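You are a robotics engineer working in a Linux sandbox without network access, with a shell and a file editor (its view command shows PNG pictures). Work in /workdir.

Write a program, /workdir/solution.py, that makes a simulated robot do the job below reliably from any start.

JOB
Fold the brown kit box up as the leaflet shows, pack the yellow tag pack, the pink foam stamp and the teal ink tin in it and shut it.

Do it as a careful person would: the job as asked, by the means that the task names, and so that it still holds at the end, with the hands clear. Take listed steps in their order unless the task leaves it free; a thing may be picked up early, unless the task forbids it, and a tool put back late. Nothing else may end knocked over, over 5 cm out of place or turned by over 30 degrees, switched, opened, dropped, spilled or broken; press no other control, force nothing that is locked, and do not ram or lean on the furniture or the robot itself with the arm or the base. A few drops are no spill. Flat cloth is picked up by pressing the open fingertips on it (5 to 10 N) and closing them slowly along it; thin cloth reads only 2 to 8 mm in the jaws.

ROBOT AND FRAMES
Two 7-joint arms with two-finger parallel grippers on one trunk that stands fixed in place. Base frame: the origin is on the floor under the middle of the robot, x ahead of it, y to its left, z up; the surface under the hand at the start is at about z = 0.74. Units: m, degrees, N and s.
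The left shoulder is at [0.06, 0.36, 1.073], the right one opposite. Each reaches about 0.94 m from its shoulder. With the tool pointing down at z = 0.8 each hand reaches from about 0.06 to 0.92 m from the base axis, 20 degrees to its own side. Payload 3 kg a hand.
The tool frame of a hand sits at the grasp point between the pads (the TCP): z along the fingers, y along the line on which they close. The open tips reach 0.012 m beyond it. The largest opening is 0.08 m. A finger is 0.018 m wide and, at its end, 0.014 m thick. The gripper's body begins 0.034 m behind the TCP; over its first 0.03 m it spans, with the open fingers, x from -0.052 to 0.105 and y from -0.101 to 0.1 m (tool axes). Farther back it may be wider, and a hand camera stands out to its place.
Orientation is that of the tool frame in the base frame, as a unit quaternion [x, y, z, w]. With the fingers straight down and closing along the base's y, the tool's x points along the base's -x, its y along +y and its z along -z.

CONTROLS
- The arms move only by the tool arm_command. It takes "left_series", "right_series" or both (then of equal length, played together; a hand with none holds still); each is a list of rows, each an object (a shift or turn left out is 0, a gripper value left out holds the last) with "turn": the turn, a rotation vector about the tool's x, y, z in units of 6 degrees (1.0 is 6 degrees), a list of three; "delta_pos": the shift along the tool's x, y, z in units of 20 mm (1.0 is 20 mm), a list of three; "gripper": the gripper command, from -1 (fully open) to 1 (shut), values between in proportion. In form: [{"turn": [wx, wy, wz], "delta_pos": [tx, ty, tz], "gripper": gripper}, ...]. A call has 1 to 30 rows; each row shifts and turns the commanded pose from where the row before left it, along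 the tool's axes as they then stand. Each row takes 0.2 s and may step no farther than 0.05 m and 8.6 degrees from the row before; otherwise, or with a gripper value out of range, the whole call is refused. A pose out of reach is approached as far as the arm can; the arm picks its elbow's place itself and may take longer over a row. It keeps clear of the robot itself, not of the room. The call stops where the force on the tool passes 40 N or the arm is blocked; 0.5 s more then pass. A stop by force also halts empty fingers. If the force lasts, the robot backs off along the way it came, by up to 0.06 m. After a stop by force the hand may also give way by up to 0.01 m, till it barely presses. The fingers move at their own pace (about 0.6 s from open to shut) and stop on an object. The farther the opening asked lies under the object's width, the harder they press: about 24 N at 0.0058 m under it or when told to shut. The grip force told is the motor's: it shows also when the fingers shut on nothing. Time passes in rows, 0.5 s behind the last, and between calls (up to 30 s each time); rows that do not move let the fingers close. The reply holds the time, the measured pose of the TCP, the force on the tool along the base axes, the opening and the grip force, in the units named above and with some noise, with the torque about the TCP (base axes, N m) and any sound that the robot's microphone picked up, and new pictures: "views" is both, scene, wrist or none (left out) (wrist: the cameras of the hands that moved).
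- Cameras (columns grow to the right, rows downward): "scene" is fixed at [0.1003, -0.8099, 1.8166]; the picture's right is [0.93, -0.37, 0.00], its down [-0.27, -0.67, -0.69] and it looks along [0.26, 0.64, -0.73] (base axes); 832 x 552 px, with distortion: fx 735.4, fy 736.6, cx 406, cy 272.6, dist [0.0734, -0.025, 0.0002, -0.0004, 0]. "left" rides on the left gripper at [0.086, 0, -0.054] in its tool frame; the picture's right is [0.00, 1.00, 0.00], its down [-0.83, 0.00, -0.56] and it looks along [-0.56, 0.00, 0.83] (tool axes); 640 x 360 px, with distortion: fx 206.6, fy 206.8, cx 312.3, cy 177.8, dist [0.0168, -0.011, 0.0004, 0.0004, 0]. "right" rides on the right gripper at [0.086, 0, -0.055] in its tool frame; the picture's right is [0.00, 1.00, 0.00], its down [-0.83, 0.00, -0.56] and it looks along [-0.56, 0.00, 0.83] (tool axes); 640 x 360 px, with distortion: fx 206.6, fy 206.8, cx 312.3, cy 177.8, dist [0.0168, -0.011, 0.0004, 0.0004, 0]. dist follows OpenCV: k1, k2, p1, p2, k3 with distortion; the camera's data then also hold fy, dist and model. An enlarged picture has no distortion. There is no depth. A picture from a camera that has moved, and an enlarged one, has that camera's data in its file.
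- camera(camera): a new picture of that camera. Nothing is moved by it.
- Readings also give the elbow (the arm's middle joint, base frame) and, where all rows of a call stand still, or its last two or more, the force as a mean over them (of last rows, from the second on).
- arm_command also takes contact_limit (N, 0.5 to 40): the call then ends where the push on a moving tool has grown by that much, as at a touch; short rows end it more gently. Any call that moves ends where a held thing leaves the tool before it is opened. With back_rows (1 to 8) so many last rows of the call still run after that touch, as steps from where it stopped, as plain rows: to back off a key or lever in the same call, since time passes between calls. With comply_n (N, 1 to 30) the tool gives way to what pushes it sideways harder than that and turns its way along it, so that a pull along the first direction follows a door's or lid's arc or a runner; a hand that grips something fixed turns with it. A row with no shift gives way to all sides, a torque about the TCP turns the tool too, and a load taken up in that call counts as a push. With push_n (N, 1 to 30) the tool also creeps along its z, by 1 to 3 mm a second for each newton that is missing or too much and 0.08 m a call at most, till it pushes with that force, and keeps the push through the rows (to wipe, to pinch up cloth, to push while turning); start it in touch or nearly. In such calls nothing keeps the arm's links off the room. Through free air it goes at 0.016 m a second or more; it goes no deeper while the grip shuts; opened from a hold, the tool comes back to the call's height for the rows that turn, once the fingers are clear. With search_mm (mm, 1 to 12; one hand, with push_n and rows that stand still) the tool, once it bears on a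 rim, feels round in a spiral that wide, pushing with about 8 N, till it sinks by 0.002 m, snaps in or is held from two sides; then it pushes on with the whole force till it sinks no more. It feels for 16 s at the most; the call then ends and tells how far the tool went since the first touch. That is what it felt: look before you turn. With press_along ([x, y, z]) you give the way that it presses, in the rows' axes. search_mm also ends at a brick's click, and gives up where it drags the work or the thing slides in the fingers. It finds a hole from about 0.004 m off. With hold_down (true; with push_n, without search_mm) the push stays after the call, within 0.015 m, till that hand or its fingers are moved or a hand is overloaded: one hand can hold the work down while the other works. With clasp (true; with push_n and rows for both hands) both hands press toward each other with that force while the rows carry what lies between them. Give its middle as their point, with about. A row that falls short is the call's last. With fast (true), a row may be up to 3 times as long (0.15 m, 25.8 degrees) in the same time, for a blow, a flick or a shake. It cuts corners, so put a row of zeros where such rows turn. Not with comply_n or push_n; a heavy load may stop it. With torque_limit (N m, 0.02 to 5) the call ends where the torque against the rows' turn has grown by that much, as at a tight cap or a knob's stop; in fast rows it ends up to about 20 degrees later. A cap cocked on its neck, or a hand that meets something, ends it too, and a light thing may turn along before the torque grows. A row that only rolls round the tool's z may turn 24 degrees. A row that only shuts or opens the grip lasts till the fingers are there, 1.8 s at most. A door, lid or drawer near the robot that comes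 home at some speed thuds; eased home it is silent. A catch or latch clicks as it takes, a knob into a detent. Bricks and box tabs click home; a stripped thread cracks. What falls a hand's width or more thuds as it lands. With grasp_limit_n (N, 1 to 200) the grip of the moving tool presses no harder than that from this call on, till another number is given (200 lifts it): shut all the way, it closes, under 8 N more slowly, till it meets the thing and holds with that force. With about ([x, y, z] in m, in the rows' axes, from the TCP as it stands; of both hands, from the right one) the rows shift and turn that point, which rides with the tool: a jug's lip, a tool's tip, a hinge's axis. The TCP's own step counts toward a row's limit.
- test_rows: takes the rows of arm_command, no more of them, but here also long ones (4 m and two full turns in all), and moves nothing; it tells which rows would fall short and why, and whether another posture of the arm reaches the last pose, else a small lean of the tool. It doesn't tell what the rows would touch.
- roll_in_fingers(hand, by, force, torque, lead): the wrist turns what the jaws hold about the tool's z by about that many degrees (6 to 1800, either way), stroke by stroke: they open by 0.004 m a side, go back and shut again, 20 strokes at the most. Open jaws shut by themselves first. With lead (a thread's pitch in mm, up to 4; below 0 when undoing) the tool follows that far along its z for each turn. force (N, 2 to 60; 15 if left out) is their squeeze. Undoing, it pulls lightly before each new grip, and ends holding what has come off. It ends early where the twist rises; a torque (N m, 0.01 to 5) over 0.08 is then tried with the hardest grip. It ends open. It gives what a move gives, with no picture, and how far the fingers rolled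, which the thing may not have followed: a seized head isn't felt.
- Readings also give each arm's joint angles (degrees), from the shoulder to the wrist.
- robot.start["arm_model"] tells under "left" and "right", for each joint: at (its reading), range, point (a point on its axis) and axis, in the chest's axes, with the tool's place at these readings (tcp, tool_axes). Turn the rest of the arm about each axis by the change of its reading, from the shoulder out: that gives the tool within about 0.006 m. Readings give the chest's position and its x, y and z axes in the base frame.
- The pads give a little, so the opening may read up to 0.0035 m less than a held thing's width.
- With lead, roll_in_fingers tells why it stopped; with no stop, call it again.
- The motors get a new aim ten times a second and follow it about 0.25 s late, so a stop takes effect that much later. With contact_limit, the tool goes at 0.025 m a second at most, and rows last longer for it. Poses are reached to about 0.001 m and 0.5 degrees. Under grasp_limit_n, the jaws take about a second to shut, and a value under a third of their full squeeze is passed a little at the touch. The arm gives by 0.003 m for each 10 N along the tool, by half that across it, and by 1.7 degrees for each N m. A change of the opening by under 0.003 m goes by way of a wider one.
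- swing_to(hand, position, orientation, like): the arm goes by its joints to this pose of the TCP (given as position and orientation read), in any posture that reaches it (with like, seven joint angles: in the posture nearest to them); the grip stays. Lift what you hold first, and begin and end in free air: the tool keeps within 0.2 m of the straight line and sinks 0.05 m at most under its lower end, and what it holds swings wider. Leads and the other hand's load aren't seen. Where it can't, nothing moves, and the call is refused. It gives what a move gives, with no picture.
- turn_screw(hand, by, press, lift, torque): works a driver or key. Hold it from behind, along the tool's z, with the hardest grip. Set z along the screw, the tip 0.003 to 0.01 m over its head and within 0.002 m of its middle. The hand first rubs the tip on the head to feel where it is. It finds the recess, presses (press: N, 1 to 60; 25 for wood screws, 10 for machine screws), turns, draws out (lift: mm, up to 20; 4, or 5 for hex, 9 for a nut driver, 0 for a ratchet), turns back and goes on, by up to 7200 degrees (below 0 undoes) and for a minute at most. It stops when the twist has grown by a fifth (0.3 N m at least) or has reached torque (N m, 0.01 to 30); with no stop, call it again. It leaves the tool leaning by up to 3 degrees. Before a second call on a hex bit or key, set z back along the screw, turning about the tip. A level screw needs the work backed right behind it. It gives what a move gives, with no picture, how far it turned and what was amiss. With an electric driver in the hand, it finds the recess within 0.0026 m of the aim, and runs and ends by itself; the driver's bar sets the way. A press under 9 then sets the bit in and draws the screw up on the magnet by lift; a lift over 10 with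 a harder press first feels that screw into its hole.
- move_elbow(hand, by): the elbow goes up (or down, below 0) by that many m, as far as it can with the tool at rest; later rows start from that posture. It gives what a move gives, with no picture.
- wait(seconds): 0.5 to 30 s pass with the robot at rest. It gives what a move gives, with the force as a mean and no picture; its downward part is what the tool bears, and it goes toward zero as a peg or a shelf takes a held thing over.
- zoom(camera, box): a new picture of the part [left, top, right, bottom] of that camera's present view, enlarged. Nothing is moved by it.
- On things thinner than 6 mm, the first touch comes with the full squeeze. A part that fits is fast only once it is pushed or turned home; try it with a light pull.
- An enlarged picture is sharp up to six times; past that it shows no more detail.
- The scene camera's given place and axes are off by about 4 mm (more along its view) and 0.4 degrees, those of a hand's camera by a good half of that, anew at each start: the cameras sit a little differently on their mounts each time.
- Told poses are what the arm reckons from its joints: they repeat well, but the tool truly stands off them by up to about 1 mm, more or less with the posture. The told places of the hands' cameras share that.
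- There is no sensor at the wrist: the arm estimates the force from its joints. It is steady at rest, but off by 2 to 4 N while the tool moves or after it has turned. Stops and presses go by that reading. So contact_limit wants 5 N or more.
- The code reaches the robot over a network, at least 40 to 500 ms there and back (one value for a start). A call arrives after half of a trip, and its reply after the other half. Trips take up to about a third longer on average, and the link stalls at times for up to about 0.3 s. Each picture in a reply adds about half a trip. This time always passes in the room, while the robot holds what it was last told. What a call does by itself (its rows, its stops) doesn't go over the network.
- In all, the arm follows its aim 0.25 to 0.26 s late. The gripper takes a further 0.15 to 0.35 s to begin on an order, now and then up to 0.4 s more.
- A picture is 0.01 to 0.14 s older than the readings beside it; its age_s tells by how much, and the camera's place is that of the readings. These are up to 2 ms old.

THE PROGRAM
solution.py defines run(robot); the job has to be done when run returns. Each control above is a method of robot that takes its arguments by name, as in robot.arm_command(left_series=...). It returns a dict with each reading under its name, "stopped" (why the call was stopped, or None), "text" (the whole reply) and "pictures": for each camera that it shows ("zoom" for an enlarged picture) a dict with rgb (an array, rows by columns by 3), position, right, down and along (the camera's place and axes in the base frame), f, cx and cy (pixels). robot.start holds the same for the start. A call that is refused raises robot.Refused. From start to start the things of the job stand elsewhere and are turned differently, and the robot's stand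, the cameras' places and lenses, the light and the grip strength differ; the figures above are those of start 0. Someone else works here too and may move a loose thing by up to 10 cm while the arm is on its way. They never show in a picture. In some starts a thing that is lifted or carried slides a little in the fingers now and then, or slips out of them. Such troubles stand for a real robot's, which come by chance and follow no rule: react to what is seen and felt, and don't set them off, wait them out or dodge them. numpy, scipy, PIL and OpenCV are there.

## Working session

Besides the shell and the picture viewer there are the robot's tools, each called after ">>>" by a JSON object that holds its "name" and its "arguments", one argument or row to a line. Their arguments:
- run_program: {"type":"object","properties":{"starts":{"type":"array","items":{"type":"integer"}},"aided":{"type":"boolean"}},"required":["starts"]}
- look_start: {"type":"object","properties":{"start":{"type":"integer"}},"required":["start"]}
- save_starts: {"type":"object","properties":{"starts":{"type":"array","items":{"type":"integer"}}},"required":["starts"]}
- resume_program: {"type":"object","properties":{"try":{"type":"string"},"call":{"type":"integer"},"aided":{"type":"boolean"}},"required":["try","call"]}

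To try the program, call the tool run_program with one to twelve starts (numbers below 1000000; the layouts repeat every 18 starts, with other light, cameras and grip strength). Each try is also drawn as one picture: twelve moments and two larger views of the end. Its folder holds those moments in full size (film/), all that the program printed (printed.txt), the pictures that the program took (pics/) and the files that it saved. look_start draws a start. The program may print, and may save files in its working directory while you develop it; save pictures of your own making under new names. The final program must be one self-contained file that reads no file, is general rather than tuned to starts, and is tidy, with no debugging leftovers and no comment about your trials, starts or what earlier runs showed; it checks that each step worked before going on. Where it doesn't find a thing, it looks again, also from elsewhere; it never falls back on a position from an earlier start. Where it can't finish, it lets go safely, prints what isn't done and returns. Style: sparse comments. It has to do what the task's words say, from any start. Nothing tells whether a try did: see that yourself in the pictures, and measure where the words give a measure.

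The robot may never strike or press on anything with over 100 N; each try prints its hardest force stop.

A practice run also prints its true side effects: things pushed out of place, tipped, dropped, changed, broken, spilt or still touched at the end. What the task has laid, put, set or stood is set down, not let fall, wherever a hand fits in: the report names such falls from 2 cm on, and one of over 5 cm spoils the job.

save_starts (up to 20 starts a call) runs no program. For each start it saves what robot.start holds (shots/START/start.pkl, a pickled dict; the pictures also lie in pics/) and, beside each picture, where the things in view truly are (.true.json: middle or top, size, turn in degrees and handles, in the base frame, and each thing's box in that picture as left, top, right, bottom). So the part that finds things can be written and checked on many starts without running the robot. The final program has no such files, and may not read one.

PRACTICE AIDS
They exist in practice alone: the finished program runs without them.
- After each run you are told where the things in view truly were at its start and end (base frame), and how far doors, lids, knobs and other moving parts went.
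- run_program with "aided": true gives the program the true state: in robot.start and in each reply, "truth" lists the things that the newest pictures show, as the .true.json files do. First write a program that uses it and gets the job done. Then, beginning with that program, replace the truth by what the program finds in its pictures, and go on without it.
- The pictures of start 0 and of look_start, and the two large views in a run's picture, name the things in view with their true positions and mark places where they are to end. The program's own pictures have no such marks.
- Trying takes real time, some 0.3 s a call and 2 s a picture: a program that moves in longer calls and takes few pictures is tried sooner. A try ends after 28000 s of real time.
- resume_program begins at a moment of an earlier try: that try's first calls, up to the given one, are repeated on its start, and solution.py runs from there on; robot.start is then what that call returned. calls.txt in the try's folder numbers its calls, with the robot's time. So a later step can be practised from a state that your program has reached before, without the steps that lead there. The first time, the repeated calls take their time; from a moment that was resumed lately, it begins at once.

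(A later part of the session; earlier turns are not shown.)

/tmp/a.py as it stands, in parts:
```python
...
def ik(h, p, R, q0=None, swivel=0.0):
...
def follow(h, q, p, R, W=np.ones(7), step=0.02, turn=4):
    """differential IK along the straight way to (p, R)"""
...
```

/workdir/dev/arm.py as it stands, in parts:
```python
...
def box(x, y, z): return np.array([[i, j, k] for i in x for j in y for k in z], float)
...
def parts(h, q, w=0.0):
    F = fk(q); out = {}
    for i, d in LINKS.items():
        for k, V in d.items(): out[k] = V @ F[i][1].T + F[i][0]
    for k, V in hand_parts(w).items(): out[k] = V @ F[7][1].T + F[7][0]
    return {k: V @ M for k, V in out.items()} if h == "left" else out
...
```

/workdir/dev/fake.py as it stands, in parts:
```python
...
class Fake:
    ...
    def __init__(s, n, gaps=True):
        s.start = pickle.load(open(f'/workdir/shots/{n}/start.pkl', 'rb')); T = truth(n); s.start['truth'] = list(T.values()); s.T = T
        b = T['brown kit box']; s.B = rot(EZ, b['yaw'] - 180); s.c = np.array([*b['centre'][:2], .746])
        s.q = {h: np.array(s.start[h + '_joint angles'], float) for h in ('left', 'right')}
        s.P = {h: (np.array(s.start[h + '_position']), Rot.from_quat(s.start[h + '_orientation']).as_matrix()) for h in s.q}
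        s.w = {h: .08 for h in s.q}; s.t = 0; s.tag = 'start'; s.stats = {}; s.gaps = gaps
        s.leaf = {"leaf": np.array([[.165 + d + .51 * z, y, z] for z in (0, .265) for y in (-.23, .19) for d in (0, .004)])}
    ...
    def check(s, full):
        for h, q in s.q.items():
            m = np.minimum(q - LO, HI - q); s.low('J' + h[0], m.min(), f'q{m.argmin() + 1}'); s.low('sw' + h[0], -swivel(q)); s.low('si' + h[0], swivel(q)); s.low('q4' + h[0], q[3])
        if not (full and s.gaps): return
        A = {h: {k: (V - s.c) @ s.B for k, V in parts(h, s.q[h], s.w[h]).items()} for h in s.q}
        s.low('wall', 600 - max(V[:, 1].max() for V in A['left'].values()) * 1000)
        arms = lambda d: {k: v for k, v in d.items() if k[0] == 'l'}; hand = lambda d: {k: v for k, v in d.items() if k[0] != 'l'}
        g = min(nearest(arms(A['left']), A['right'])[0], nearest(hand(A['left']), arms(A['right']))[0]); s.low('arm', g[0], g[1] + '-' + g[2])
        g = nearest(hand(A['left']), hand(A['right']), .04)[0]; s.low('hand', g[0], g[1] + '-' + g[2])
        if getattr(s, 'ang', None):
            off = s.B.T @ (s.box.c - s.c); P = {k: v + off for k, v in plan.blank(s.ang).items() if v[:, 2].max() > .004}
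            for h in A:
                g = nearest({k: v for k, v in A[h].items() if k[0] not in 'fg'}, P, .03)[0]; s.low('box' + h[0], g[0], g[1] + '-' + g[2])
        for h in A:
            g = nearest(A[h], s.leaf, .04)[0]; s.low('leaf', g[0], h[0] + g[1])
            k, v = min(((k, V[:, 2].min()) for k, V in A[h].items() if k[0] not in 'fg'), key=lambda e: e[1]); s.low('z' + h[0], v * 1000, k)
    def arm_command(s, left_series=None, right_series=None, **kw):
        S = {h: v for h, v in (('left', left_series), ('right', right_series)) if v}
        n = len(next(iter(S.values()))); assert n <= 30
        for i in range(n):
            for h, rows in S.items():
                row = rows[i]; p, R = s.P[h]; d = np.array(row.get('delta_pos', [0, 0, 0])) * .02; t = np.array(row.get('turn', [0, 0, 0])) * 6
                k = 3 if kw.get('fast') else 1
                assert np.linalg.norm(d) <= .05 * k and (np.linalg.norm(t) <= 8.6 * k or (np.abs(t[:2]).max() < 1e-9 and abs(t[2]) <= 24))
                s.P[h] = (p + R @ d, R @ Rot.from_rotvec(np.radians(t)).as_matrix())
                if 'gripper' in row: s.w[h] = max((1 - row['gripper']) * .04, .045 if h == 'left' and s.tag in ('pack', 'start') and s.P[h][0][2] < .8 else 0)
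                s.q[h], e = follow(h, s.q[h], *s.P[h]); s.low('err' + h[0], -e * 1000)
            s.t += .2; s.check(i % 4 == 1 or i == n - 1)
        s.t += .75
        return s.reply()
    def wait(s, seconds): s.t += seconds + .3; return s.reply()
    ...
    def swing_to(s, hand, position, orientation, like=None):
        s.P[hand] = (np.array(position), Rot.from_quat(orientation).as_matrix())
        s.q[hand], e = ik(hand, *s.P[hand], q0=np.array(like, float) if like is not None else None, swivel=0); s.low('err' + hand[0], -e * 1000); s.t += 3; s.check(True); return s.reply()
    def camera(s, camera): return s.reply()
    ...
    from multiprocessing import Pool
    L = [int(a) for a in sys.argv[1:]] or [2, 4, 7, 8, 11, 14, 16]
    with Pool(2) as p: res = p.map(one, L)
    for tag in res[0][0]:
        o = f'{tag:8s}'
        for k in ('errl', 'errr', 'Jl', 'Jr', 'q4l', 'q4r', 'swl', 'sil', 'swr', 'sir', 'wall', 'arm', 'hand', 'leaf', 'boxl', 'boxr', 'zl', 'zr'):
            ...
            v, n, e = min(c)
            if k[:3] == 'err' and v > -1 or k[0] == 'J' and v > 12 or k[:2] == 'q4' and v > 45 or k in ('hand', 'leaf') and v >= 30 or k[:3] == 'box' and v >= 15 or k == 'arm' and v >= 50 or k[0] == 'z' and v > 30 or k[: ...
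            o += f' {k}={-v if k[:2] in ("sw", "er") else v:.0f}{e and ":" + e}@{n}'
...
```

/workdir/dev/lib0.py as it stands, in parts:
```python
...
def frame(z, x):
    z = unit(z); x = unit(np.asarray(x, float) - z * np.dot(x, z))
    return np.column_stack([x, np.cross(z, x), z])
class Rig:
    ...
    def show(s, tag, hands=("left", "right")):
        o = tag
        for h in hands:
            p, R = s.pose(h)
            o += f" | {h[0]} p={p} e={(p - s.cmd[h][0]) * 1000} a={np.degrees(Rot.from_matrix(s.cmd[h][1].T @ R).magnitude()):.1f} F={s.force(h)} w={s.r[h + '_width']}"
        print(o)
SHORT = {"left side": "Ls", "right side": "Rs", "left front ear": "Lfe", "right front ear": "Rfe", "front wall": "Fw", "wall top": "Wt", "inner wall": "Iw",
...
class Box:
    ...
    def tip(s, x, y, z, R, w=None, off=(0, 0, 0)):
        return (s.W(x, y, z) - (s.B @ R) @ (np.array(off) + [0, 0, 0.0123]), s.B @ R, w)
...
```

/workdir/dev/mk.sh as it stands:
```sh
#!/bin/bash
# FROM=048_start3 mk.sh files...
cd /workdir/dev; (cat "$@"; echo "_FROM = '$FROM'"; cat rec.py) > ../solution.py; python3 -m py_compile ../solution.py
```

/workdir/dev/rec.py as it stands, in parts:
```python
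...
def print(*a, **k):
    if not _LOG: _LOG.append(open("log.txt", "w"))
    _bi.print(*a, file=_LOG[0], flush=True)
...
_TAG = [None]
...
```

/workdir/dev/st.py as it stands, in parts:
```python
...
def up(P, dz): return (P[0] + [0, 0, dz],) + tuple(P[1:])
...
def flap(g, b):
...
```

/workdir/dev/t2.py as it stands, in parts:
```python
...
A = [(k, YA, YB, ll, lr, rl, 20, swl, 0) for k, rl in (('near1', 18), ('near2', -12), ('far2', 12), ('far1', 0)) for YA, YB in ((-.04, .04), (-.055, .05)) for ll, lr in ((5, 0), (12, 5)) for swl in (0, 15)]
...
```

View /tmp/s.png

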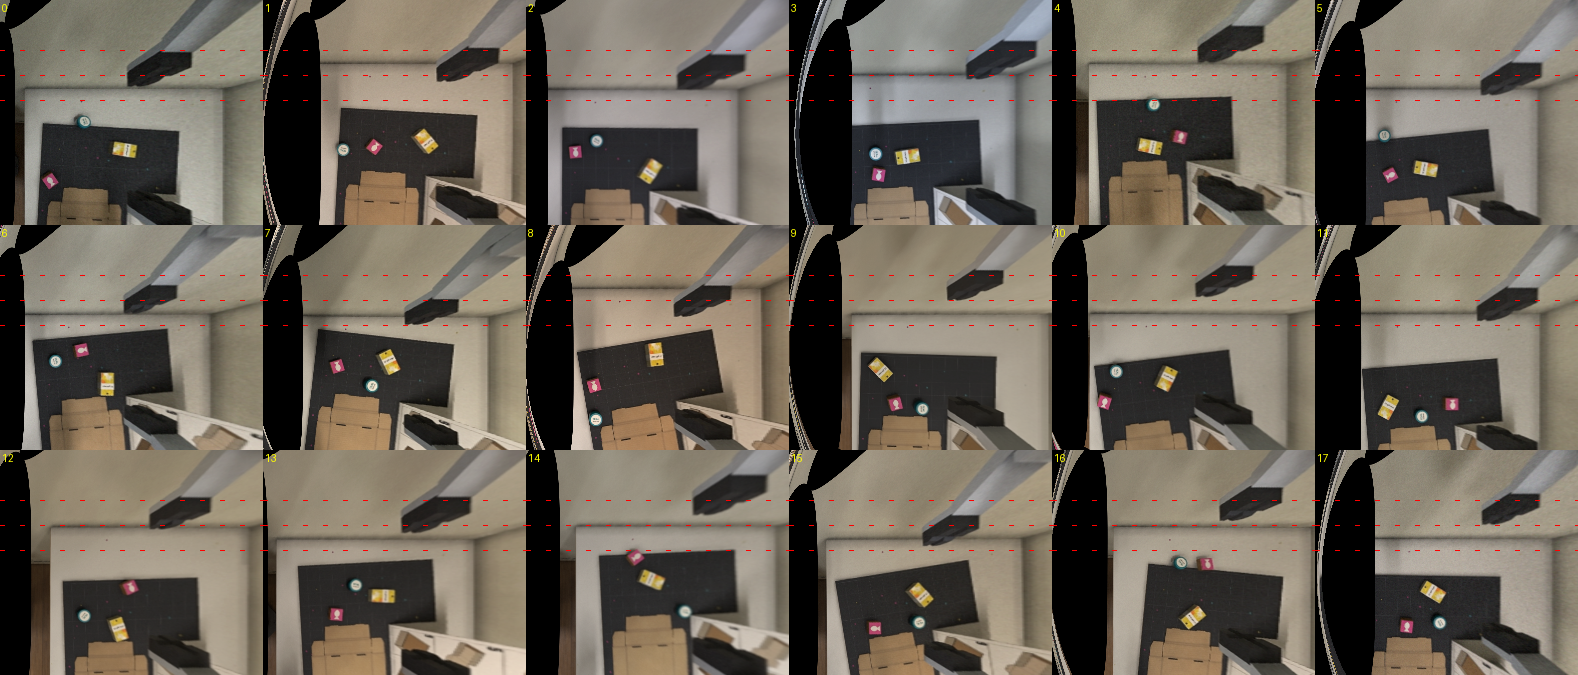

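```bash
mkdir -p /workdir/dev/old && cd /workdir/dev && mv e[0-9]*.py st_old1.py t2.py old/ 2>/dev/null; cp lib0.py st.py pk.py m.py fake.py old/
cat > a_base.py <<'E'
"""Fold the kit box, pack the three items and shut it.

Most poses are given in the box frame: origin under the middle of the box's base, on the work board;
X toward the far side, Y toward the front wall, Z up. Lengths in m, angles in degrees.
"""
from collections import namedtuple

import cv2
import numpy as np
from scipy.optimize import least_squares
from scipy.spatial.transform import Rotation

HANDS = ("left", "right")
SIDE = {"left": 1, "right": -1}
EX, EY, EZ = np.eye(3)
BOARD_Z = 0.746
TIP = 0.0123                                # fingertips beyond the TCP
FINGER, HALF_FINGER = 0.0137, 0.0085        # a fingertip's thickness and half width
OPEN = 0.08
SWIVEL = {"left": 14, "right": 36}          # elbows outward, so that the forearms clear each other


class Hitch(Exception):
    """A step did not go as meant."""


# ---------------------------------------------------------------- poses

Pose = namedtuple("Pose", "tip R width")    # tip: the middle between the fingertips


def rot(axis, deg):
    return Rotation.from_rotvec(np.asarray(axis, float) * np.radians(deg)).as_matrix()


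def sincos(deg):
    return np.sin(np.radians(deg)), np.cos(np.radians(deg))


def heading(R):
    return np.degrees(np.arctan2(R[1, 0], R[0, 0]))


def arc(start, end, step=7):
    return np.linspace(start, end, int(abs(end - start) / step) + 2)[1:]


def facing(azimuth, lean=0):
    """Fingers down, the camera toward the azimuth, the hand leaning to the camera's side."""
    return rot(EZ, azimuth) @ rot(EY, lean) @ np.diag([1.0, -1.0, -1.0])


def outward(hand, lean, roll=0, twist=0):
    """Closing along X and leaning away from the other hand."""
    return rot(EZ, twist) @ rot(EY, roll) @ facing(90 * SIDE[hand], lean)


def touch(point, R, width=None, spot=(0, 0, 0)):
    """The pose that puts a spot of the fingers (tool axes, from the tips' middle) on a point."""
    return Pose(np.array(point, float) - R @ np.array(spot, float), R, width)


def moved(pose, dx=0.0, dy=0.0, dz=0.0, width=None):
    return Pose(pose.tip + (dx, dy, dz), pose.R, pose.width if width is None else width)


def above(pose, dz):
    return moved(pose, dz=dz)


# ---------------------------------------------------------------- arms

class Rig:
    """Moves the hands through poses of the box frame."""

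    def __init__(self, robot):
        self.robot, self.reply = robot, robot.start
        self.origin, self.axes = np.array([0, 0, BOARD_Z]), np.eye(3)
        self.aim = {hand: self.tcp(hand) for hand in HANDS}
        self.heard = ""

    def call(self, name, **args):
        try:
            self.reply = getattr(self.robot, name)(**args)
        except self.robot.Refused as refusal:
            raise Hitch(f"{name} was refused: {refusal}") from refusal
        self.heard += "".join(line for line in self.reply["text"].splitlines() if line.startswith("heard"))
        return self.reply

    def tcp(self, hand):
        return np.array(self.reply[hand + "_position"]), Rotation.from_quat(self.reply[hand + "_orientation"]).as_matrix()

    def width(self, hand):
        return self.reply[hand + "_width"]

    def force(self, hand):
        return self.axes.T @ self.reply[hand + "_force"]

    def to_box(self, p, R):
        return Pose(self.axes.T @ (p + TIP * R[:, 2] - self.origin), self.axes.T @ R, None)

    def to_base(self, pose):
        R = self.axes @ pose.R
        return self.origin + self.axes @ pose.tip - TIP * R[:, 2], R

    def aimed(self, hand):
        return self.to_box(*self.aim[hand])

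    def measured(self, hand):
        return self.to_box(*self.tcp(hand))

    def rows(self, ways, step, turn):
        """Rows that take the hands through their ways in step with each other."""
        rows, at = {hand: [] for hand in ways}, dict(self.aim)
        for i in range(max(map(len, ways.values()))):
            legs = {}
            for hand, way in ways.items():
                pose = way[min(i, len(way) - 1)]
                p, R = self.to_base(pose)
                legs[hand] = (p - at[hand][0], Rotation.from_matrix(at[hand][1].T @ R).as_rotvec(degrees=True), pose.width)
            count = max(max(np.linalg.norm(shift) / step, np.linalg.norm(spin) / turn) for shift, spin, _ in legs.values())
            count = max(1, int(np.ceil(count - 1e-6)))
            for hand, (shift, spin, width) in legs.items():
                p, R = at[hand]
                for _ in range(count):
                    row = {"delta_pos": (R.T @ shift / count / 0.02).tolist(), "turn": (spin / count / 6).tolist()}
                    if width is not None:
                        row["gripper"] = float(np.clip(1 - 2 * width / OPEN, -1, 1))
                    rows[hand].append(row)
                    R = R @ Rotation.from_rotvec(spin / count, degrees=True).as_matrix()
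                at[hand] = (p + shift, R)
        return rows, at

    def go(self, step=0.04, turn=8.0, hold=0, **ways):
        """Each hand named follows a pose or a list of poses; then it rests for `hold` rows."""
        ways = {hand: way if isinstance(way, list) else [way] for hand, way in ways.items()}
        rows, end = self.rows(ways, step, turn)
        series = {hand + "_series": way + [{"delta_pos": [0, 0, 0]}] * hold for hand, way in rows.items()}
        for first in range(0, len(next(iter(series.values()))), 30):
            reply = self.call("arm_command", **{name: way[first:first + 30] for name, way in series.items()})
            if reply["stopped"] or "short by" in reply["text"]:
                self.aim = {hand: self.tcp(hand) for hand in HANDS}
                raise Hitch(reply["stopped"] or reply["text"][-200:])
        self.aim = end
        for hand in ways:
            miss = np.linalg.norm(self.tcp(hand)[0] - end[hand][0])
            if miss > 0.003 + 0.0005 * np.linalg.norm(self.force(hand)):
                print("MISS", getattr(self.robot, "i", 0), hand, ((self.measured(hand).tip - self.aimed(hand).tip) * 1000).round(1), self.force(hand).round())  #D

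    def wait(self, seconds):
        self.call("wait", seconds=seconds)

    def release(self, hand, width):
        """Stop pressing, then open."""
        self.go(**{hand: self.measured(hand)})
        self.go(hold=2, **{hand: moved(self.aimed(hand), width=width)})

    def chain(self, hand, joints):
        """The TCP, the tool's axes and the elbow's outward swivel at these joint angles (chest axes)."""
        model = self.robot.start["arm_model"][hand]
        R, t, points = np.eye(3), np.zeros(3), []
        for point, axis, change in zip(np.array(model["point"]), model["axis"], np.subtract(joints, model["at"])):
            points.append(R @ point + t)
            turn = rot(axis, change)
            R, t = R @ turn, R @ (point - turn @ point) + t
        reach, elbow = points[4] - points[0], points[3] - points[0]
        across = np.cross(EZ, reach)
        swivel = np.arctan2(SIDE[hand] * elbow @ across, elbow @ np.cross(reach / np.linalg.norm(reach), across))
        return R @ model["tcp"] + t, R @ np.array(model["tool_axes"]).T, np.degrees(swivel)

    def swivel(self, hand):
        return self.chain(hand, self.reply[hand + "_joint angles"])[2]

    def swing_elbow(self, hand, swivel):
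        """Take the posture with this swivel; the hand must be well clear."""
        now = np.array(self.reply[hand + "_joint angles"])
        p, R, _ = self.chain(hand, now)
        low, high = np.array(self.robot.start["arm_model"][hand]["range"]).T

        def error(joints):
            p2, R2, swivel2 = self.chain(hand, joints)
            return np.r_[5 * (p2 - p), Rotation.from_matrix(R2.T @ R).as_rotvec(), np.radians(swivel2 - swivel)]

        guess = np.clip([0, 30, 50, now[3], -25, now[5], now[6]], low + 1, high - 1)
        like = least_squares(error, guess, bounds=(low, high), max_nfev=40).x
        p, R = self.aim[hand]
        reply = self.call("swing_to", hand=hand, position=p.tolist(), orientation=Rotation.from_matrix(R).as_quat().tolist(), like=like.tolist())
        if reply["stopped"]:
            self.aim = {h: self.tcp(h) for h in HANDS}
            raise Hitch(reply["stopped"])

    def set_elbow(self, hand, swivel=None, clear=False):
        """Bring an elbow back to its swivel, the tool at rest unless the hand is well clear."""
        swivel, now = SWIVEL[hand] if swivel is None else swivel, self.swivel(hand)
        if abs(now - swivel) < 6:
            return
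        if clear and (min(now, swivel) < 15 or abs(now - swivel) > 25):
            self.swing_elbow(hand, swivel)
        elif now > 12:
            self.call("move_elbow", hand=hand, by=float(0.3 * (sincos(swivel)[1] - sincos(now)[1])), **({"deg": swivel} if getattr(self.robot, "fake", 0) is True else {}))
        print("elbow", hand, round(now), swivel, round(self.swivel(hand)))  #D
E
cat > c_steps.py <<'E'


# ---------------------------------------------------------------- folding

def fingertip(hand, side, point, lean, roll, outer=False, back=0.0, twist=0):
    """The open hand with the low edge of its +X (side 1) or -X finger on a point."""
    spot = (HALF_FINGER, SIDE[hand] * side * (OPEN / 2 + FINGER * outer), -back)
    return touch(point, outward(hand, lean, roll, twist), OPEN, spot)


def behind_wall(hand, side, hinge, length, y, angle, roll, lean, inset=0.002, below=0.008):
    """The outer finger's pad behind a side wall or wing that stands at this angle."""
    s, c = sincos(angle)
    r, back = (length - inset, below) if angle + roll <= 90 else (length - 0.011, 0)
    return fingertip(hand, side, (side * (hinge + r * c + HALF * s), y, HALF + r * s - HALF * c), lean, side * roll, back=back)


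def scoop(pad):
    """The way of a pad that starts beside an overhanging edge and lifts it to 45 degrees."""
    return [pad(angle, roll, inset=inset, below=below) for angle, roll, below, inset in
            ((5, 15, .004, .003), (10, 20, .005, .0025), (20, 20, .007, .0015), (30, 20, .008, .001), (45, 20, .008, .001))]


def pinch(hand, side, y, z=0.03, width=None, lean=12, out=0.0):
    return touch((side * (SIDE_X + out), y, z), outward(hand, lean), width)


def ear_pose(hand, side, angle, gap=0.0, out=0.0):
    """Shut fingers behind an ear of the hand's own end."""
    s, c = sincos(angle)
    along, normal = np.array([-side * s, SIDE[hand] * c]), np.array([side * c, SIDE[hand] * s])
    clear = FINGER * abs(normal[0]) + HALF_FINGER * abs(normal[1]) + HALF + gap
    x, y = np.array([side * (SIDE_X + out), SIDE[hand] * EAR_Y]) + 0.045 * along + clear * normal
    return touch((x, y, 0.028), outward(hand, 15 if hand == "left" else 20), 0.0)


def fork(x, y, z, roll, width, spot):
    """The left hand closing along Y."""
    return touch((x, y, z), rot(EX, -roll) @ facing(180), width, spot)


def behind_end(x, hinge_y, length, angle, gap=0.0, deep=0.009, inset=0.011):
    """The shut right hand behind a panel that points to -Y when it lies flat."""
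    s, c = sincos(angle)
    r, back = (length + gap, deep) if angle <= 65 else (length - inset, 0)
    return touch((x, hinge_y - r * c - HALF * s, HALF + r * s - HALF * c), outward("right", 25), 0.0, (-HALF_FINGER, 0, -back))


def on_lid(lid, x, r, depth, wall=90):
    """The point r along the lid from its hinge and `depth` toward its inside."""
    s, c = sincos(lid + wall - 90)
    hinge = np.array([x, BACK_Y - WALL * sincos(wall)[1], HALF + WALL * sincos(wall)[0]])
    return hinge + r * np.array([0, s, c]) + depth * np.array([0, c, -s])


def on_wing(angle):
    s, c = sincos(angle)
    return WING_X + 0.027 * c + HALF * s, 0.027 * s - HALF * c


def vee(lid, wing, r=0.114, wall=90, roll=None, x=None):
    """The open right hand: one fingertip on the lid, the other on the far wing."""
    wing_x, depth = on_wing(wing)
    s, c = sincos(lid + wall - 90)
    inward = np.array([0, c, -s])
    roll = np.degrees(np.arcsin((depth + 0.0027) / OPEN)) if roll is None else roll
    R = facing(-90, np.clip(82 - lid, 18, 48)) @ rot(EX, -roll)
    off = HALF + HALF_FINGER * abs(inward @ R[:, 0]) + FINGER * max(0, inward @ R[:, 1])
    return touch(on_lid(lid, wing_x - OPEN * sincos(roll)[1] if x is None else x, r, -off, wall), R, OPEN, (0, OPEN / 2, 0))


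def poke(lid, wing, out=0.0):
    """The shut left hand with a corner of its tips on the near wing."""
    R = facing(170, 23)
    x, depth = on_wing(wing)
    corner = max(((a, b, 0) for a in (-HALF_FINGER, HALF_FINGER) for b in (-FINGER, FINGER)), key=lambda spot: R[0] @ spot)
    return touch(on_lid(lid, -x - out, 0.122, depth), R, 0.0, corner)


def on_flap(lid, flap):
    """The shut left hand on the flap's outside, no lower than just over the front wall."""
    s, c = sincos(flap - 90)
    root, point = on_lid(lid, -0.035, LID + HALF, 0), on_lid(lid, -0.035, LID + HALF - 0.038 * s, 0.038 * c)
    point = root + (point - root) * min(1, (root[2] - 0.0675) / (root[2] - point[2]))
    return touch(point, outward("left", 27), 0.0, (-HALF_FINGER, 0, 0))


class Folder:
    """The leaflet's steps. Each starts with the hands above the box and leaves them free."""

    def __init__(self, rig, eyes):
        self.rig, self.eyes, self.go = rig, eyes, rig.go

    def farness(self):
        return np.clip((self.rig.origin[0] - 0.46) / 0.18, 0, 1)

    def hold_side(self, hand, side, y, lean):
        """Pinch a side wall and press the box on the board by it."""
        def at(z, width, out=0.0):
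            return {hand: pinch(hand, side, y, z, width, lean, out)}
        self.go(**at(0.09, 0.05, 0.006))
        self.rig.set_elbow(hand)
        self.go(**at(0.03, 0.05, 0.006))
        self.go(hold=3, **at(0.03, 0.0))
        self.go(step=0.004, **at(0.026, None))
        log(self.rig, "held %s" % self.rig.width(hand), "Ls Rs")  #D
        if not 0.0012 < self.rig.width(hand) < 0.006:
            raise Hitch("the side wall is not between the fingers")

    def let_go(self, hand, width=0.03):
        self.rig.release(hand, width)
        self.go(**{hand: above(self.rig.aimed(hand), 0.07)})

    def shove(self, distance):
        """Push the flat blank toward the robot, away from the leaflet and out over the board's edge."""
        R = facing(180, 8)

        def both(dx, z):
            return {"left": touch((FRONT_HALF + dx, 0.156, z), R, 0.0, (HALF_FINGER, 0, 0)),
                    "right": touch((WING_X + WING + dx, -0.245, z), R, 0.0, (HALF_FINGER, 0, 0))}
        self.go(**both(0.007, 0.1))
        self.go(**both(0.007, 0.008))
        self.go(step=0.002, hold=1, **both(0.007, 0.0005))
        self.go(step=0.008, **both(-distance, 0.0005))
        log(self.rig, "pushed", "")  #D
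        self.go(**both(0.007 - distance, 0.1))
        self.rig.origin = self.rig.origin - distance * self.rig.axes[:, 0]

    def far_side(self):
        """Pressing the overhanging edge tips the far edge up for the other hand."""
        far = self.farness()
        lean, roll = 8 + 8 * far, 20 - 6 * far

        def pad(angle, roll, **where):
            return behind_wall("left", 1, SIDE_X, SIDE_LENGTH, 0.04, angle, roll, 15 + 10 * far, **where)
        press = fingertip("right", -1, (-0.138, -0.04, -0.007), lean, -6.2, outer=True)
        ready = pad(14, roll - 5, inset=-0.010, below=0.009)
        self.go(left=[above(ready, 0.06), above(ready, 0.008)], right=[above(press, 0.06), above(press, 0.016)])
        self.go(left=ready, right=press, step=0.002, hold=1)
        log(self.rig, "seesaw", "Ls Rs")  #D
        self.go(left=pad(14, roll - 5, inset=0.003, below=0.009), step=0.003)
        self.go(right=fingertip("right", 1, (-0.044, -0.04, -0.007), lean, 2), step=0.002, turn=1.5, hold=1)
        log(self.rig, "hold", "Ls Rs")  #D
        self.go(left=[pad(a, roll, inset=0.003) for a in arc(14, 45)], step=0.004, turn=3)
        self.go(left=[pad(a, np.interp(a, (45, 100), (roll, 20))) for a in arc(45, 156)], step=0.01)
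        log(self.rig, "top", "Ls Rs")  #D
        self.rig.wait(5)
        self.go(left=[pad(a, 20) for a in arc(156, 80, 12)], step=0.02)

    def near_side(self):
        def pad(angle, roll, **where):
            return behind_wall("right", -1, SIDE_X, SIDE_LENGTH, -0.04, angle, roll, 8 + 8 * self.farness(), **where)
        pin = fingertip("left", -1, (0.022, 0.04, -0.009), 15, -14, outer=True)
        ready = pad(0, 8, inset=-0.008, below=0.003)
        self.go(left=[above(pin, 0.08), above(pin, 0.015)], right=[above(ready, 0.06), above(ready, 0.008)])
        self.go(left=pin, right=ready, step=0.002, hold=1)
        log(self.rig, "pin", "Ls Rs")  #D
        self.go(right=pad(0, 8, inset=0.003, below=0.003), step=0.002)
        self.go(right=scoop(pad), step=0.004, turn=3)
        log(self.rig, "45", "Ls Rs")  #D
        self.go(right=[pad(a, 20) for a in arc(45, 156)], step=0.01)
        log(self.rig, "top", "Ls Rs")  #D
        self.rig.wait(5)
        self.go(right=[pad(a, 20) for a in arc(156, 80, 12)], step=0.02)

    def ear(self, hand, side, top, out=0.0):
        """Bend an ear well past square, so that it springs back to square."""
        ready = ear_pose(hand, side, -35, gap=0.005)
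        self.go(**{hand: [above(ready, 0.06), ready]})
        self.go(step=0.012, **{hand: [ear_pose(hand, side, a, out=out * max(0, a - 90) / (top - 90)) for a in arc(-35, top, 10)]})
        log(self.rig, "top", "Lfe Rfe" if hand == "left" else "Lbe Rbe")  #D
        self.rig.wait(4)
        back = [ear_pose(hand, side, a) for a in arc(top, 70, 15)]
        self.go(step=0.02, **{hand: back + [above(back[-1], 0.06)]})

    def front_ears(self):
        self.hold_side("right", 1, -0.04, 12)
        if self.eyes.angle["near front ear"] < 70:
            self.ear("left", -1, 145, out=0.005)
        if self.eyes.angle["far front ear"] < 70:
            self.ear("left", 1, 145)
        self.let_go("right")

    def front_wall(self):
        """Raise the front wall, roll its top and the inner wall over the ears and click the tabs home."""
        rig = self.rig

        def behind(x, angle, gap=0.0):
            s, c = sincos(angle)
            r, back = (FRONT_CHAIN + gap, 0.013) if angle <= 68 else (FRONT_CHAIN - 0.013, 0)
            return fork(x, FRONT_Y + r * c + HALF * s, HALF + r * s - HALF * c, 22, 0.0, (0, -FINGER, -back))

        def under(gap):
            return fork(0.06, 0.199 + gap, 0.046, 22, 0.0, (0, -FINGER, -0.013))

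        def over(angle):
            s, c = sincos(angle)
            r = 0.05 - 0.006 * angle / 62
            return fork(-0.05, FRONT_Y - r * s + HALF * c, HALF + WALL + r * c + HALF * s, 20, 0.044, (0, -0.022 - FINGER, 0))

        def astride(y, z, roll, width=0.044):
            return fork(-0.05, y, z, roll, width, (0, 0.022, 0))
        self.hold_side("right", 1, -0.04, 12)
        self.go(left=above(under(0.014), 0.05))
        rig.set_elbow("left")
        self.go(left=under(0.014), right=pinch("right", 1, -0.04, 0.062, lean=16.5), step=0.008)
        log(rig, "lifted", "Fw Wt Iw")  #D
        self.go(left=under(0.001), step=0.004)
        self.go(left=behind(0.06, 23, -0.001), right=pinch("right", 1, -0.04, 0.026), step=0.003, hold=1)
        log(rig, "lowered", "Fw Wt Iw")  #D
        self.go(left=[behind(0.06, a) for a in arc(23, 70, 5)], step=0.01)
        self.go(left=[behind(-0.05, a) for a in (70, *arc(70, 90, 5))], step=0.02)
        self.go(left=over(0), hold=3)
        self.go(left=[over(a) for a in arc(0, 62, 6)], step=0.01)
        log(rig, "over", "Lfe Rfe Fw Wt Iw")  #D
        self.go(left=[astride(*at) for at in ((.0875, .054, 20), (.0865, .046, 18), (.0855, .040, 15), (.085, .034, 12), (.085, .028, 8),
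                                             (.085, .022, 4), (.085, .016, 0), (.1, .014, 0))], step=0.003, turn=3)
        log(rig, "down", "Lfe Rfe Fw Wt Iw")  #D
        self.latch()
        self.go(left=[fork(-0.05, 0.078, 0.07, 0, None, (0, 0, 0)), fork(-0.04, 0.14, 0.09, 0, None, (0, 0, 0))])
        self.let_go("right")

    def latch(self):
        """Squeeze the two walls together; rocking the hand lifts the tabs off the base on their way to the slots."""
        rig = self.rig

        def squeeze(roll, z=0.0135, width=0.0):
            return fork(-0.05, 0.0782, z, roll, width, (0, 0, 0))
        rig.heard = ""
        self.go(left=squeeze(-2), hold=5)
        log(rig, "squeeze %s" % rig.width("left"), "Fw Wt Iw")  #D
        for _ in range(6):
            if rig.width("left") < 0.0105:
                break
            self.go(left=squeeze(6), turn=2, hold=3)
            log(rig, "rock+ %s" % rig.width("left"), "Fw Wt Iw")  #D
            self.go(left=squeeze(-1), turn=2, hold=1)
            log(rig, "rock- %s %s" % (rig.width("left"), rig.heard), "Fw Wt Iw")  #D
        self.go(left=squeeze(0, width=0.024), hold=2)
        self.go(left=squeeze(0, 0.002, 0.024), step=0.002, hold=4)
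        log(rig, "palm %s" % rig.heard, "Fw Wt Iw")  #D

    def back_ears(self):
        self.hold_side("left", 1, 0.05, 15)
        if self.eyes.angle["near back ear"] < 75:
            self.ear("right", -1, 158)
        if self.eyes.angle["far back ear"] < 75:
            self.ear("right", 1, 160)
        self.let_go("left")

    def carry(self, dx, dy):
        self.hold_side("left", 1, 0.05, 15)
        held = self.rig.measured("left")
        self.go(left=[above(held, 0.001), moved(held, dx, dy, 0.001), moved(held, dx, dy)], step=0.015)
        self.rig.origin = self.rig.origin + self.rig.axes @ (dx, dy, 0)
        self.let_go("left")

    def far_wing(self):
        roll = 20 - 4 * self.farness()

        def pad(angle, roll, **where):
            return behind_wall("right", 1, WING_X, WING, -0.26, angle, roll, 18, **where)

        def press(z, roll):
            return fingertip("left", -1, (-0.130, -0.198, z), 6, roll, outer=True, twist=30)
        ready = pad(16, roll - 5, inset=-0.010, below=0.009)
        self.go(left=above(press(-0.008, -6.2), 0.11), right=above(ready, 0.08))
        for hand in HANDS:
            self.rig.set_elbow(hand)
        self.go(left=above(press(-0.008, -6.2), 0.016), right=above(ready, 0.008))
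        self.go(left=press(-0.008, -6.2), right=ready, step=0.002, hold=1)
        log(self.rig, "seesaw", "Lid Lw Rw")  #D
        self.go(right=pad(16, roll - 5, inset=0.003, below=0.009), step=0.003)
        self.go(left=press(-0.004, 2), step=0.002, turn=1.5, hold=1)
        log(self.rig, "hold", "Lid Lw Rw")  #D
        self.go(right=[pad(a, roll, inset=0.003) for a in arc(16, 45)], step=0.004, turn=3)
        self.go(right=[pad(a, roll) for a in arc(45, 102)], step=0.01)
        log(self.rig, "top", "Lid Lw Rw")  #D
        self.rig.wait(4)
        self.go(right=[pad(a, roll) for a in arc(102, 48, 12)], step=0.02)

    def pin_lid(self):
        pin = fingertip("right", -1, (0.0, -0.283, -0.010), 22, -8, outer=True, twist=-15)
        self.go(right=above(pin, 0.07))
        self.rig.set_elbow("right")
        self.go(right=above(pin, 0.015))
        self.go(right=pin, step=0.002, hold=1)
        log(self.rig, "pin", "Lid Lw Rw")  #D

    def near_wing(self):
        def pad(angle, roll, lean=2, **where):
            return behind_wall("left", -1, WING_X, WING, -0.192, angle, roll, lean, **where)
        ready = pad(0, 8, inset=-0.008, below=0.003)
        self.pin_lid()
        self.go(left=[above(ready, 0.10), above(ready, 0.008)])
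        self.go(left=[ready, pad(0, 8, inset=0.003, below=0.003)], step=0.002)
        log(self.rig, "under", "Lid Lw Rw")  #D
        self.go(left=scoop(pad), step=0.004, turn=3)
        self.go(left=[pad(a, 20, 10) for a in arc(45, 106)], step=0.01)
        log(self.rig, "top", "Lid Lw Rw")  #D
        self.rig.wait(4)
        self.go(left=[pad(a, 20, 7) for a in arc(106, 48, 12)], step=0.02)

    def start_flap(self):
        """Lift the lid by its near wing to get under the flap."""
        def on_near_wing(z, width, roll=0):
            return touch((-WING_X, -0.2, z), outward("left", 7, roll), width)

        def behind(angle, gap=0.0):
            return behind_end(-0.052, FLAP_Y, FLAP, angle, gap)
        self.pin_lid()
        self.go(left=[on_near_wing(0.10, 0.07), on_near_wing(0.007, 0.07)])
        self.go(left=on_near_wing(0.007, 0.0), hold=3)
        log(self.rig, "pinched %s" % self.rig.width("left"), "Lid Rw Fl")  #D
        lifted = self.rig.aimed("right")
        self.go(right=[above(lifted, 0.02), moved(lifted, 0, -0.05, 0.03, width=0.0), above(behind(20, 0.02), 0.01)])
        self.go(left=on_near_wing(0.03, None), right=behind(20, 0.02), step=0.006)
        self.go(right=behind(20, 0.002), step=0.004)
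        log(self.rig, "under", "Lid Rw Fl")  #D
        self.go(left=on_near_wing(-0.003, None, 3), right=behind(20, -0.002), step=0.003, hold=1)
        log(self.rig, "lowered", "Lid Rw Fl")  #D
        self.go(right=[behind(a, -0.002) for a in arc(20, 60, 5)] + [behind(a) for a in arc(60, 88, 5)], step=0.005)
        self.go(right=[behind(a) for a in arc(88, 66, 10)] + [behind(40, 0.012)], step=0.01)
        self.let_go("left", 0.06)

    def crease_flap(self):
        def behind(angle, gap=0.0):
            return behind_end(-0.052, FLAP_Y, FLAP, angle, gap)
        self.hold_side("left", -1, 0.05, 15)
        self.go(right=[above(behind(35, 0.014), 0.06), behind(35, 0.014)])
        self.go(right=[behind(a) for a in arc(35, 160)], step=0.008)
        log(self.rig, "top", "Lid Fl")  #D
        self.rig.wait(4)
        self.go(right=[behind(a) for a in arc(150, 75, 12)] + [behind(50, 0.015)], step=0.02)
        self.let_go("left")

    def back_wall(self):
        """Tip the box to get under the lid's end, then raise the lid and with it the back wall."""
        def behind(angle, gap=-0.001):
            return behind_end(-0.083, BACK_Y, WALL + LID + HALF, angle, gap, 0.013, 0.013)

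        def bend(lid, wall=90):
            return touch(on_lid(lid, -0.083, 0.141, -HALF, wall), outward("right", 25), 0.0, (-HALF_FINGER, 0, 0))
        self.hold_side("left", -1, 0.05, 15)
        self.go(right=[above(behind(6.5, 0.035), 0.08), above(behind(6.5, 0.035), 0.02), behind(6.5, 0.018)])
        self.go(left=pinch("left", -1, 0.05, 0.05, lean=21), step=0.006, turn=2)
        self.go(right=behind(6.5, 0.002), step=0.004)
        log(self.rig, "under", "Bw Lid")  #D
        self.go(left=pinch("left", -1, 0.05, 0.024, lean=15), right=behind(7), step=0.003, turn=1.5, hold=1)
        log(self.rig, "lowered", "Bw Lid")  #D
        self.go(right=[behind(a) for a in arc(7, 90, 4)] + [bend(a) for a in arc(0, 27, 5)], step=0.015)
        log(self.rig, "top", "Bw Lid Lbe Rbe")  #D
        self.rig.wait(4)
        self.go(right=[bend(np.interp(a, (50, 90), (8, 27)), a) for a in arc(90, 30, 8)], step=0.03)
        self.let_go("left")

    def shut(self):
        """Squeeze the wings inward while the lid comes down, tuck the flap in and press the lid home."""
        rig = self.rig

        def on_front(z):
            return touch((-0.05, 0.083, z), outward("left", 18), 0.0, (HALF_FINGER, 0, 0))

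        def raising(wall):
            return vee(np.interp(wall, (50, 90), (8, 20)), 35, np.interp(wall, (60, 90), (0.122, 0.114)), wall)

        def pressing(lid, r=0.105):
            return vee(lid, 90, r, roll=-5, x=0.02)

        def squeezing(stations):
            return {"left": [poke(*at) for at in stations], "right": [vee(*at) for at in stations]}
        self.go(left=[on_front(0.08), on_front(0.064)], right=[moved(raising(25), 0, -0.02, 0.1), raising(25)], hold=1)
        self.go(left=on_front(0.046), step=0.003)
        stage(rig, "shut1", Bw=90, Lid=30)  #D
        self.go(right=[raising(a) for a in arc(25, 90, 8)] + [vee(a, 35) for a in (26, 32, 37)], step=0.025)
        log(rig, "up", "Bw Lid Lw Rw")  #D
        rig.wait(3)
        self.go(right=[vee(a, 35) for a in (32, 27)], step=0.012)
        self.go(left=[on_front(0.066), touch((-0.14, 0.06, 0.10), rot(EZ, 160) @ rot(EY, 12) @ rot(EZ, -160) @ facing(140), 0.0),
                      poke(27, 35, 0.02), poke(27, 35)])
        stage(rig, "shut2", Lw=105, Rw=105)  #D
        self.go(**squeezing([(27, wing) for wing in arc(35, 113, 8)]))
        log(rig, "squeezed", "Bw Lid Lw Rw")  #D
        stage(rig, "shut3", Lid=45)  #D
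        self.go(step=0.01, **squeezing([(lid, 113) for lid in arc(27, 58, 2)]))
        log(rig, "58", "Bw Lid Lw Rw")  #D
        stage(rig, "rel", Lid=58, Lw=90, Rw=90)  #D
        way = squeezing([(58, wing) for wing in arc(113, 65, 10)])
        self.go(left=way["left"] + [poke(58, 65, 0.02)], right=way["right"] + [pressing(58, 0.114)])
        log(rig, "rel", "Bw Lid Lw Rw")  #D
        stage(rig, "ramp")  #D
        rig.set_elbow("right")
        self.go(left=[touch((-0.135, 0.06, 0.10), facing(130, 6), 0.0), touch((-0.10, 0.115, 0.09), facing(95, 12), 0.0),
                      moved(on_flap(66, 90), dy=0.03)], right=[pressing(58, 0.114), pressing(62, 0.11), pressing(66)])
        self.eyes.locate(["left"])
        stage(rig, "tuck", Lid=66, Fl=104)  #D
        self.go(left=moved(on_flap(66, 90), dy=0.008), right=pressing(66))
        self.go(left=on_flap(66, 106), step=0.004)
        log(rig, "tuck", "Lid Lw Rw Fl")  #D
        self.go(left=[on_flap(a, 106) for a in arc(66, 77, 1.5)], right=[pressing(a + 1) for a in arc(66, 77, 1.5)], step=0.01)
        log(rig, "77", "Lid Lw Rw Fl")  #D
        tucked = rig.aimed("left")
        self.go(left=[moved(tucked, dy=0.02), moved(tucked, dy=0.06, dz=0.04)])
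        stage(rig, "home", Lid=85)  #D
        self.go(right=[pressing(a) for a in arc(79, 93, 2)], step=0.01, hold=15)
        log(rig, "home", "Bw Lid Lw Rw Fl")  #D
        self.go(right=above(rig.aimed("right"), 0.02), step=0.004)
E
cat > b_card.py <<'E'


# ---------------------------------------------------------------- the box

HALF = 0.0015                               # half the card's thickness; the creases lie at this height
SIDE_X, SIDE_LENGTH, EAR_Y = 0.0914, 0.0535, 0.078
FRONT_Y, FRONT_HALF, FRONT_CHAIN = 0.0818, 0.089, 0.1147
BACK_Y, WALL, LID = -0.0815, 0.053, 0.153
WING_X, WING, FLAP_Y, FLAP = 0.0874, 0.0453, -0.2875, 0.0475
E
cat > d_pack.py <<'E'


# ---------------------------------------------------------------- packing

Item = namedtuple("Item", "half height round slot")
ITEMS = {"yellow tag pack": Item((0.024, 0.0425), 0.018, False, (0.034, -0.003)),
         "pink foam stamp": Item((0.0225, 0.0225), 0.020, False, (-0.034, -0.032)),
         "teal ink tin": Item((0.024, 0.024), 0.021, True, (-0.034, 0.026))}
Prism = namedtuple("Prism", "centre yaw half top corner")


def grid(xs, ys, z):
    return [(x, y, z) for x in xs for y in ys]


def underside(width):
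    """Points on the hand's lower faces, in tool axes from the middle of its tips."""
    points = grid((-.02, .02), np.linspace(-.101, .101, 11), -.046) + grid((-.052, -.036), (-.016, .016), -.050)
    points += grid((.085, .1, .113), (-.022, .022), -.058)
    for side in (1, -1):
        for out, z in ((0, 0), (FINGER, 0), (FINGER, -.018), (.02, -.033)):
            points += grid((-HALF_FINGER, 0, HALF_FINGER), (side * (width / 2 + out),), z)
    return np.array(points)


def clearance(points, prism):
    q = np.abs((points - prism.centre) @ rot(EZ, prism.yaw))[:, :2] - np.array(prism.half) + prism.corner
    flat = np.linalg.norm(np.maximum(q, 0), axis=1) + np.minimum(q.max(1), 0) - prism.corner
    rise = points[:, 2] - prism.top
    return (np.hypot(np.maximum(flat, 0), np.maximum(rise, 0)) + np.minimum(np.maximum(flat, rise), 0)).min()


class Packer:
    def __init__(self, rig, eyes):
        self.rig, self.eyes, self.go = rig, eyes, rig.go

    def prism(self, name):
        centre, yaw = self.eyes.items[name]
        item, rig = ITEMS[name], self.rig
        return Prism(rig.axes.T @ (centre - rig.origin), yaw - heading(rig.axes), item.half, item.height, item.half[0] * item.round)

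    def plan_grasp(self, name, tray):
        """The grasp that leaves most room to the other items, the box, the leaflet and the room's wall."""
        rig, target = self.rig, self.prism(name)
        solids = [self.prism(other) for other in self.eyes.items if other != name]
        home, axes = self.eyes.home
        solids.append(Prism(rig.axes.T @ (home + axes @ (0.27, -0.02, 0) - rig.origin), heading(rig.axes.T @ axes), (0.09, 0.22), 0.3, 0))
        if tray:
            solids.append(Prism(np.zeros(3), 0, (0.094, 0.084), 0.057, 0))
        wall = max(0.53, self.eyes.items[name][0][1] + 0.11)
        step = 10 if ITEMS[name].round else 90 if target.half[0] == target.half[1] else 180
        options = []
        for azimuth in (target.yaw + 120 + np.arange(0, 360, step)) % 360 - 30:
            for tilt in (0, 4, -4, 8, -8):
                for play in (0.009, 0.005):
                    pose = touch(target.centre + (0, 0, 0.006), facing(azimuth) @ rot(EX, tilt), 2 * (target.half[0] + play))
                    points = underside(pose.width) @ pose.R.T + pose.tip
                    room = min(wall - (points @ rig.axes[1] + rig.origin[1]).max(), *(clearance(points, solid) for solid in solids))
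                    if -15 <= azimuth <= 215:
                        options.append((min(room, 0.006) + 0.5 * play - 3e-4 * abs(tilt) - 1e-5 * abs(azimuth - 100), room, pose))
        return max(options, key=lambda option: option[0])[1:]

    def pick(self, name, tray):
        rig = self.rig
        for _ in range(4):
            before = self.eyes.items[name][0]
            room, grasp = self.plan_grasp(name, tray)
            self.go(left=above(grasp, 0.1))
            rig.set_elbow("left", 0, clear=True)
            self.eyes.find_items(["left"])
            print("pick", name, "room", round(room * 1000), "az", round(heading(grasp.R)), "moved", round(1000 * np.linalg.norm(self.eyes.items[name][0] - before)))  #D
            if np.linalg.norm(self.eyes.items[name][0] - before) < 0.008:
                break
        room, grasp = self.plan_grasp(name, tray)
        self.go(left=above(grasp, 0.025))
        self.eyes.find_items(["left"])  #D
        self.go(left=grasp, step=0.008)
        self.go(left=moved(grasp, width=0.0), hold=3)
        self.go(left=moved(grasp, dz=0.07, width=0.0), step=0.02)
        if rig.width("left") < 0.04:
            raise Hitch(f"the {name} is not in the fingers")

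    def put(self, name, x, y, z):
        place = touch((x, y, z), facing(90))
        self.go(left=touch((x, y, 0.076), place.R), step=0.03)
        self.eyes.find_items(["left"])  #D
        print("over", self.rig.width("left"), held(self.rig, name))  #D
        self.go(left=above(place, 0.008), step=0.015)
        self.go(left=place, step=0.004)
        print("low", self.rig.force("left").round(), held(self.rig, name))  #D
        self.go(left=moved(place, width=2 * ITEMS[name].half[0] + 0.007), hold=3)
        self.go(left=above(place, 0.08), step=0.02)

    def in_the_way(self, name):
        """Whether the item lies where the blank will be pushed."""
        item = self.prism(name)
        edge = np.array(grid(np.linspace(-0.18, 0.092, 40), (0.16, 0.18, 0.199), 0))
        return clearance(edge, item) < 0.005

    def park(self, name):
        start = self.prism(name).centre
        others = [self.prism(other) for other in self.eyes.items if other != name]
        shape = np.r_[underside(0.064) @ facing(90).T, grid((-.024, .024), (-.043, 0, .043), 0)]
        spots = np.array(grid(np.arange(-0.13, 0.11, 0.02), np.arange(0.27, 0.38, 0.02), 0))
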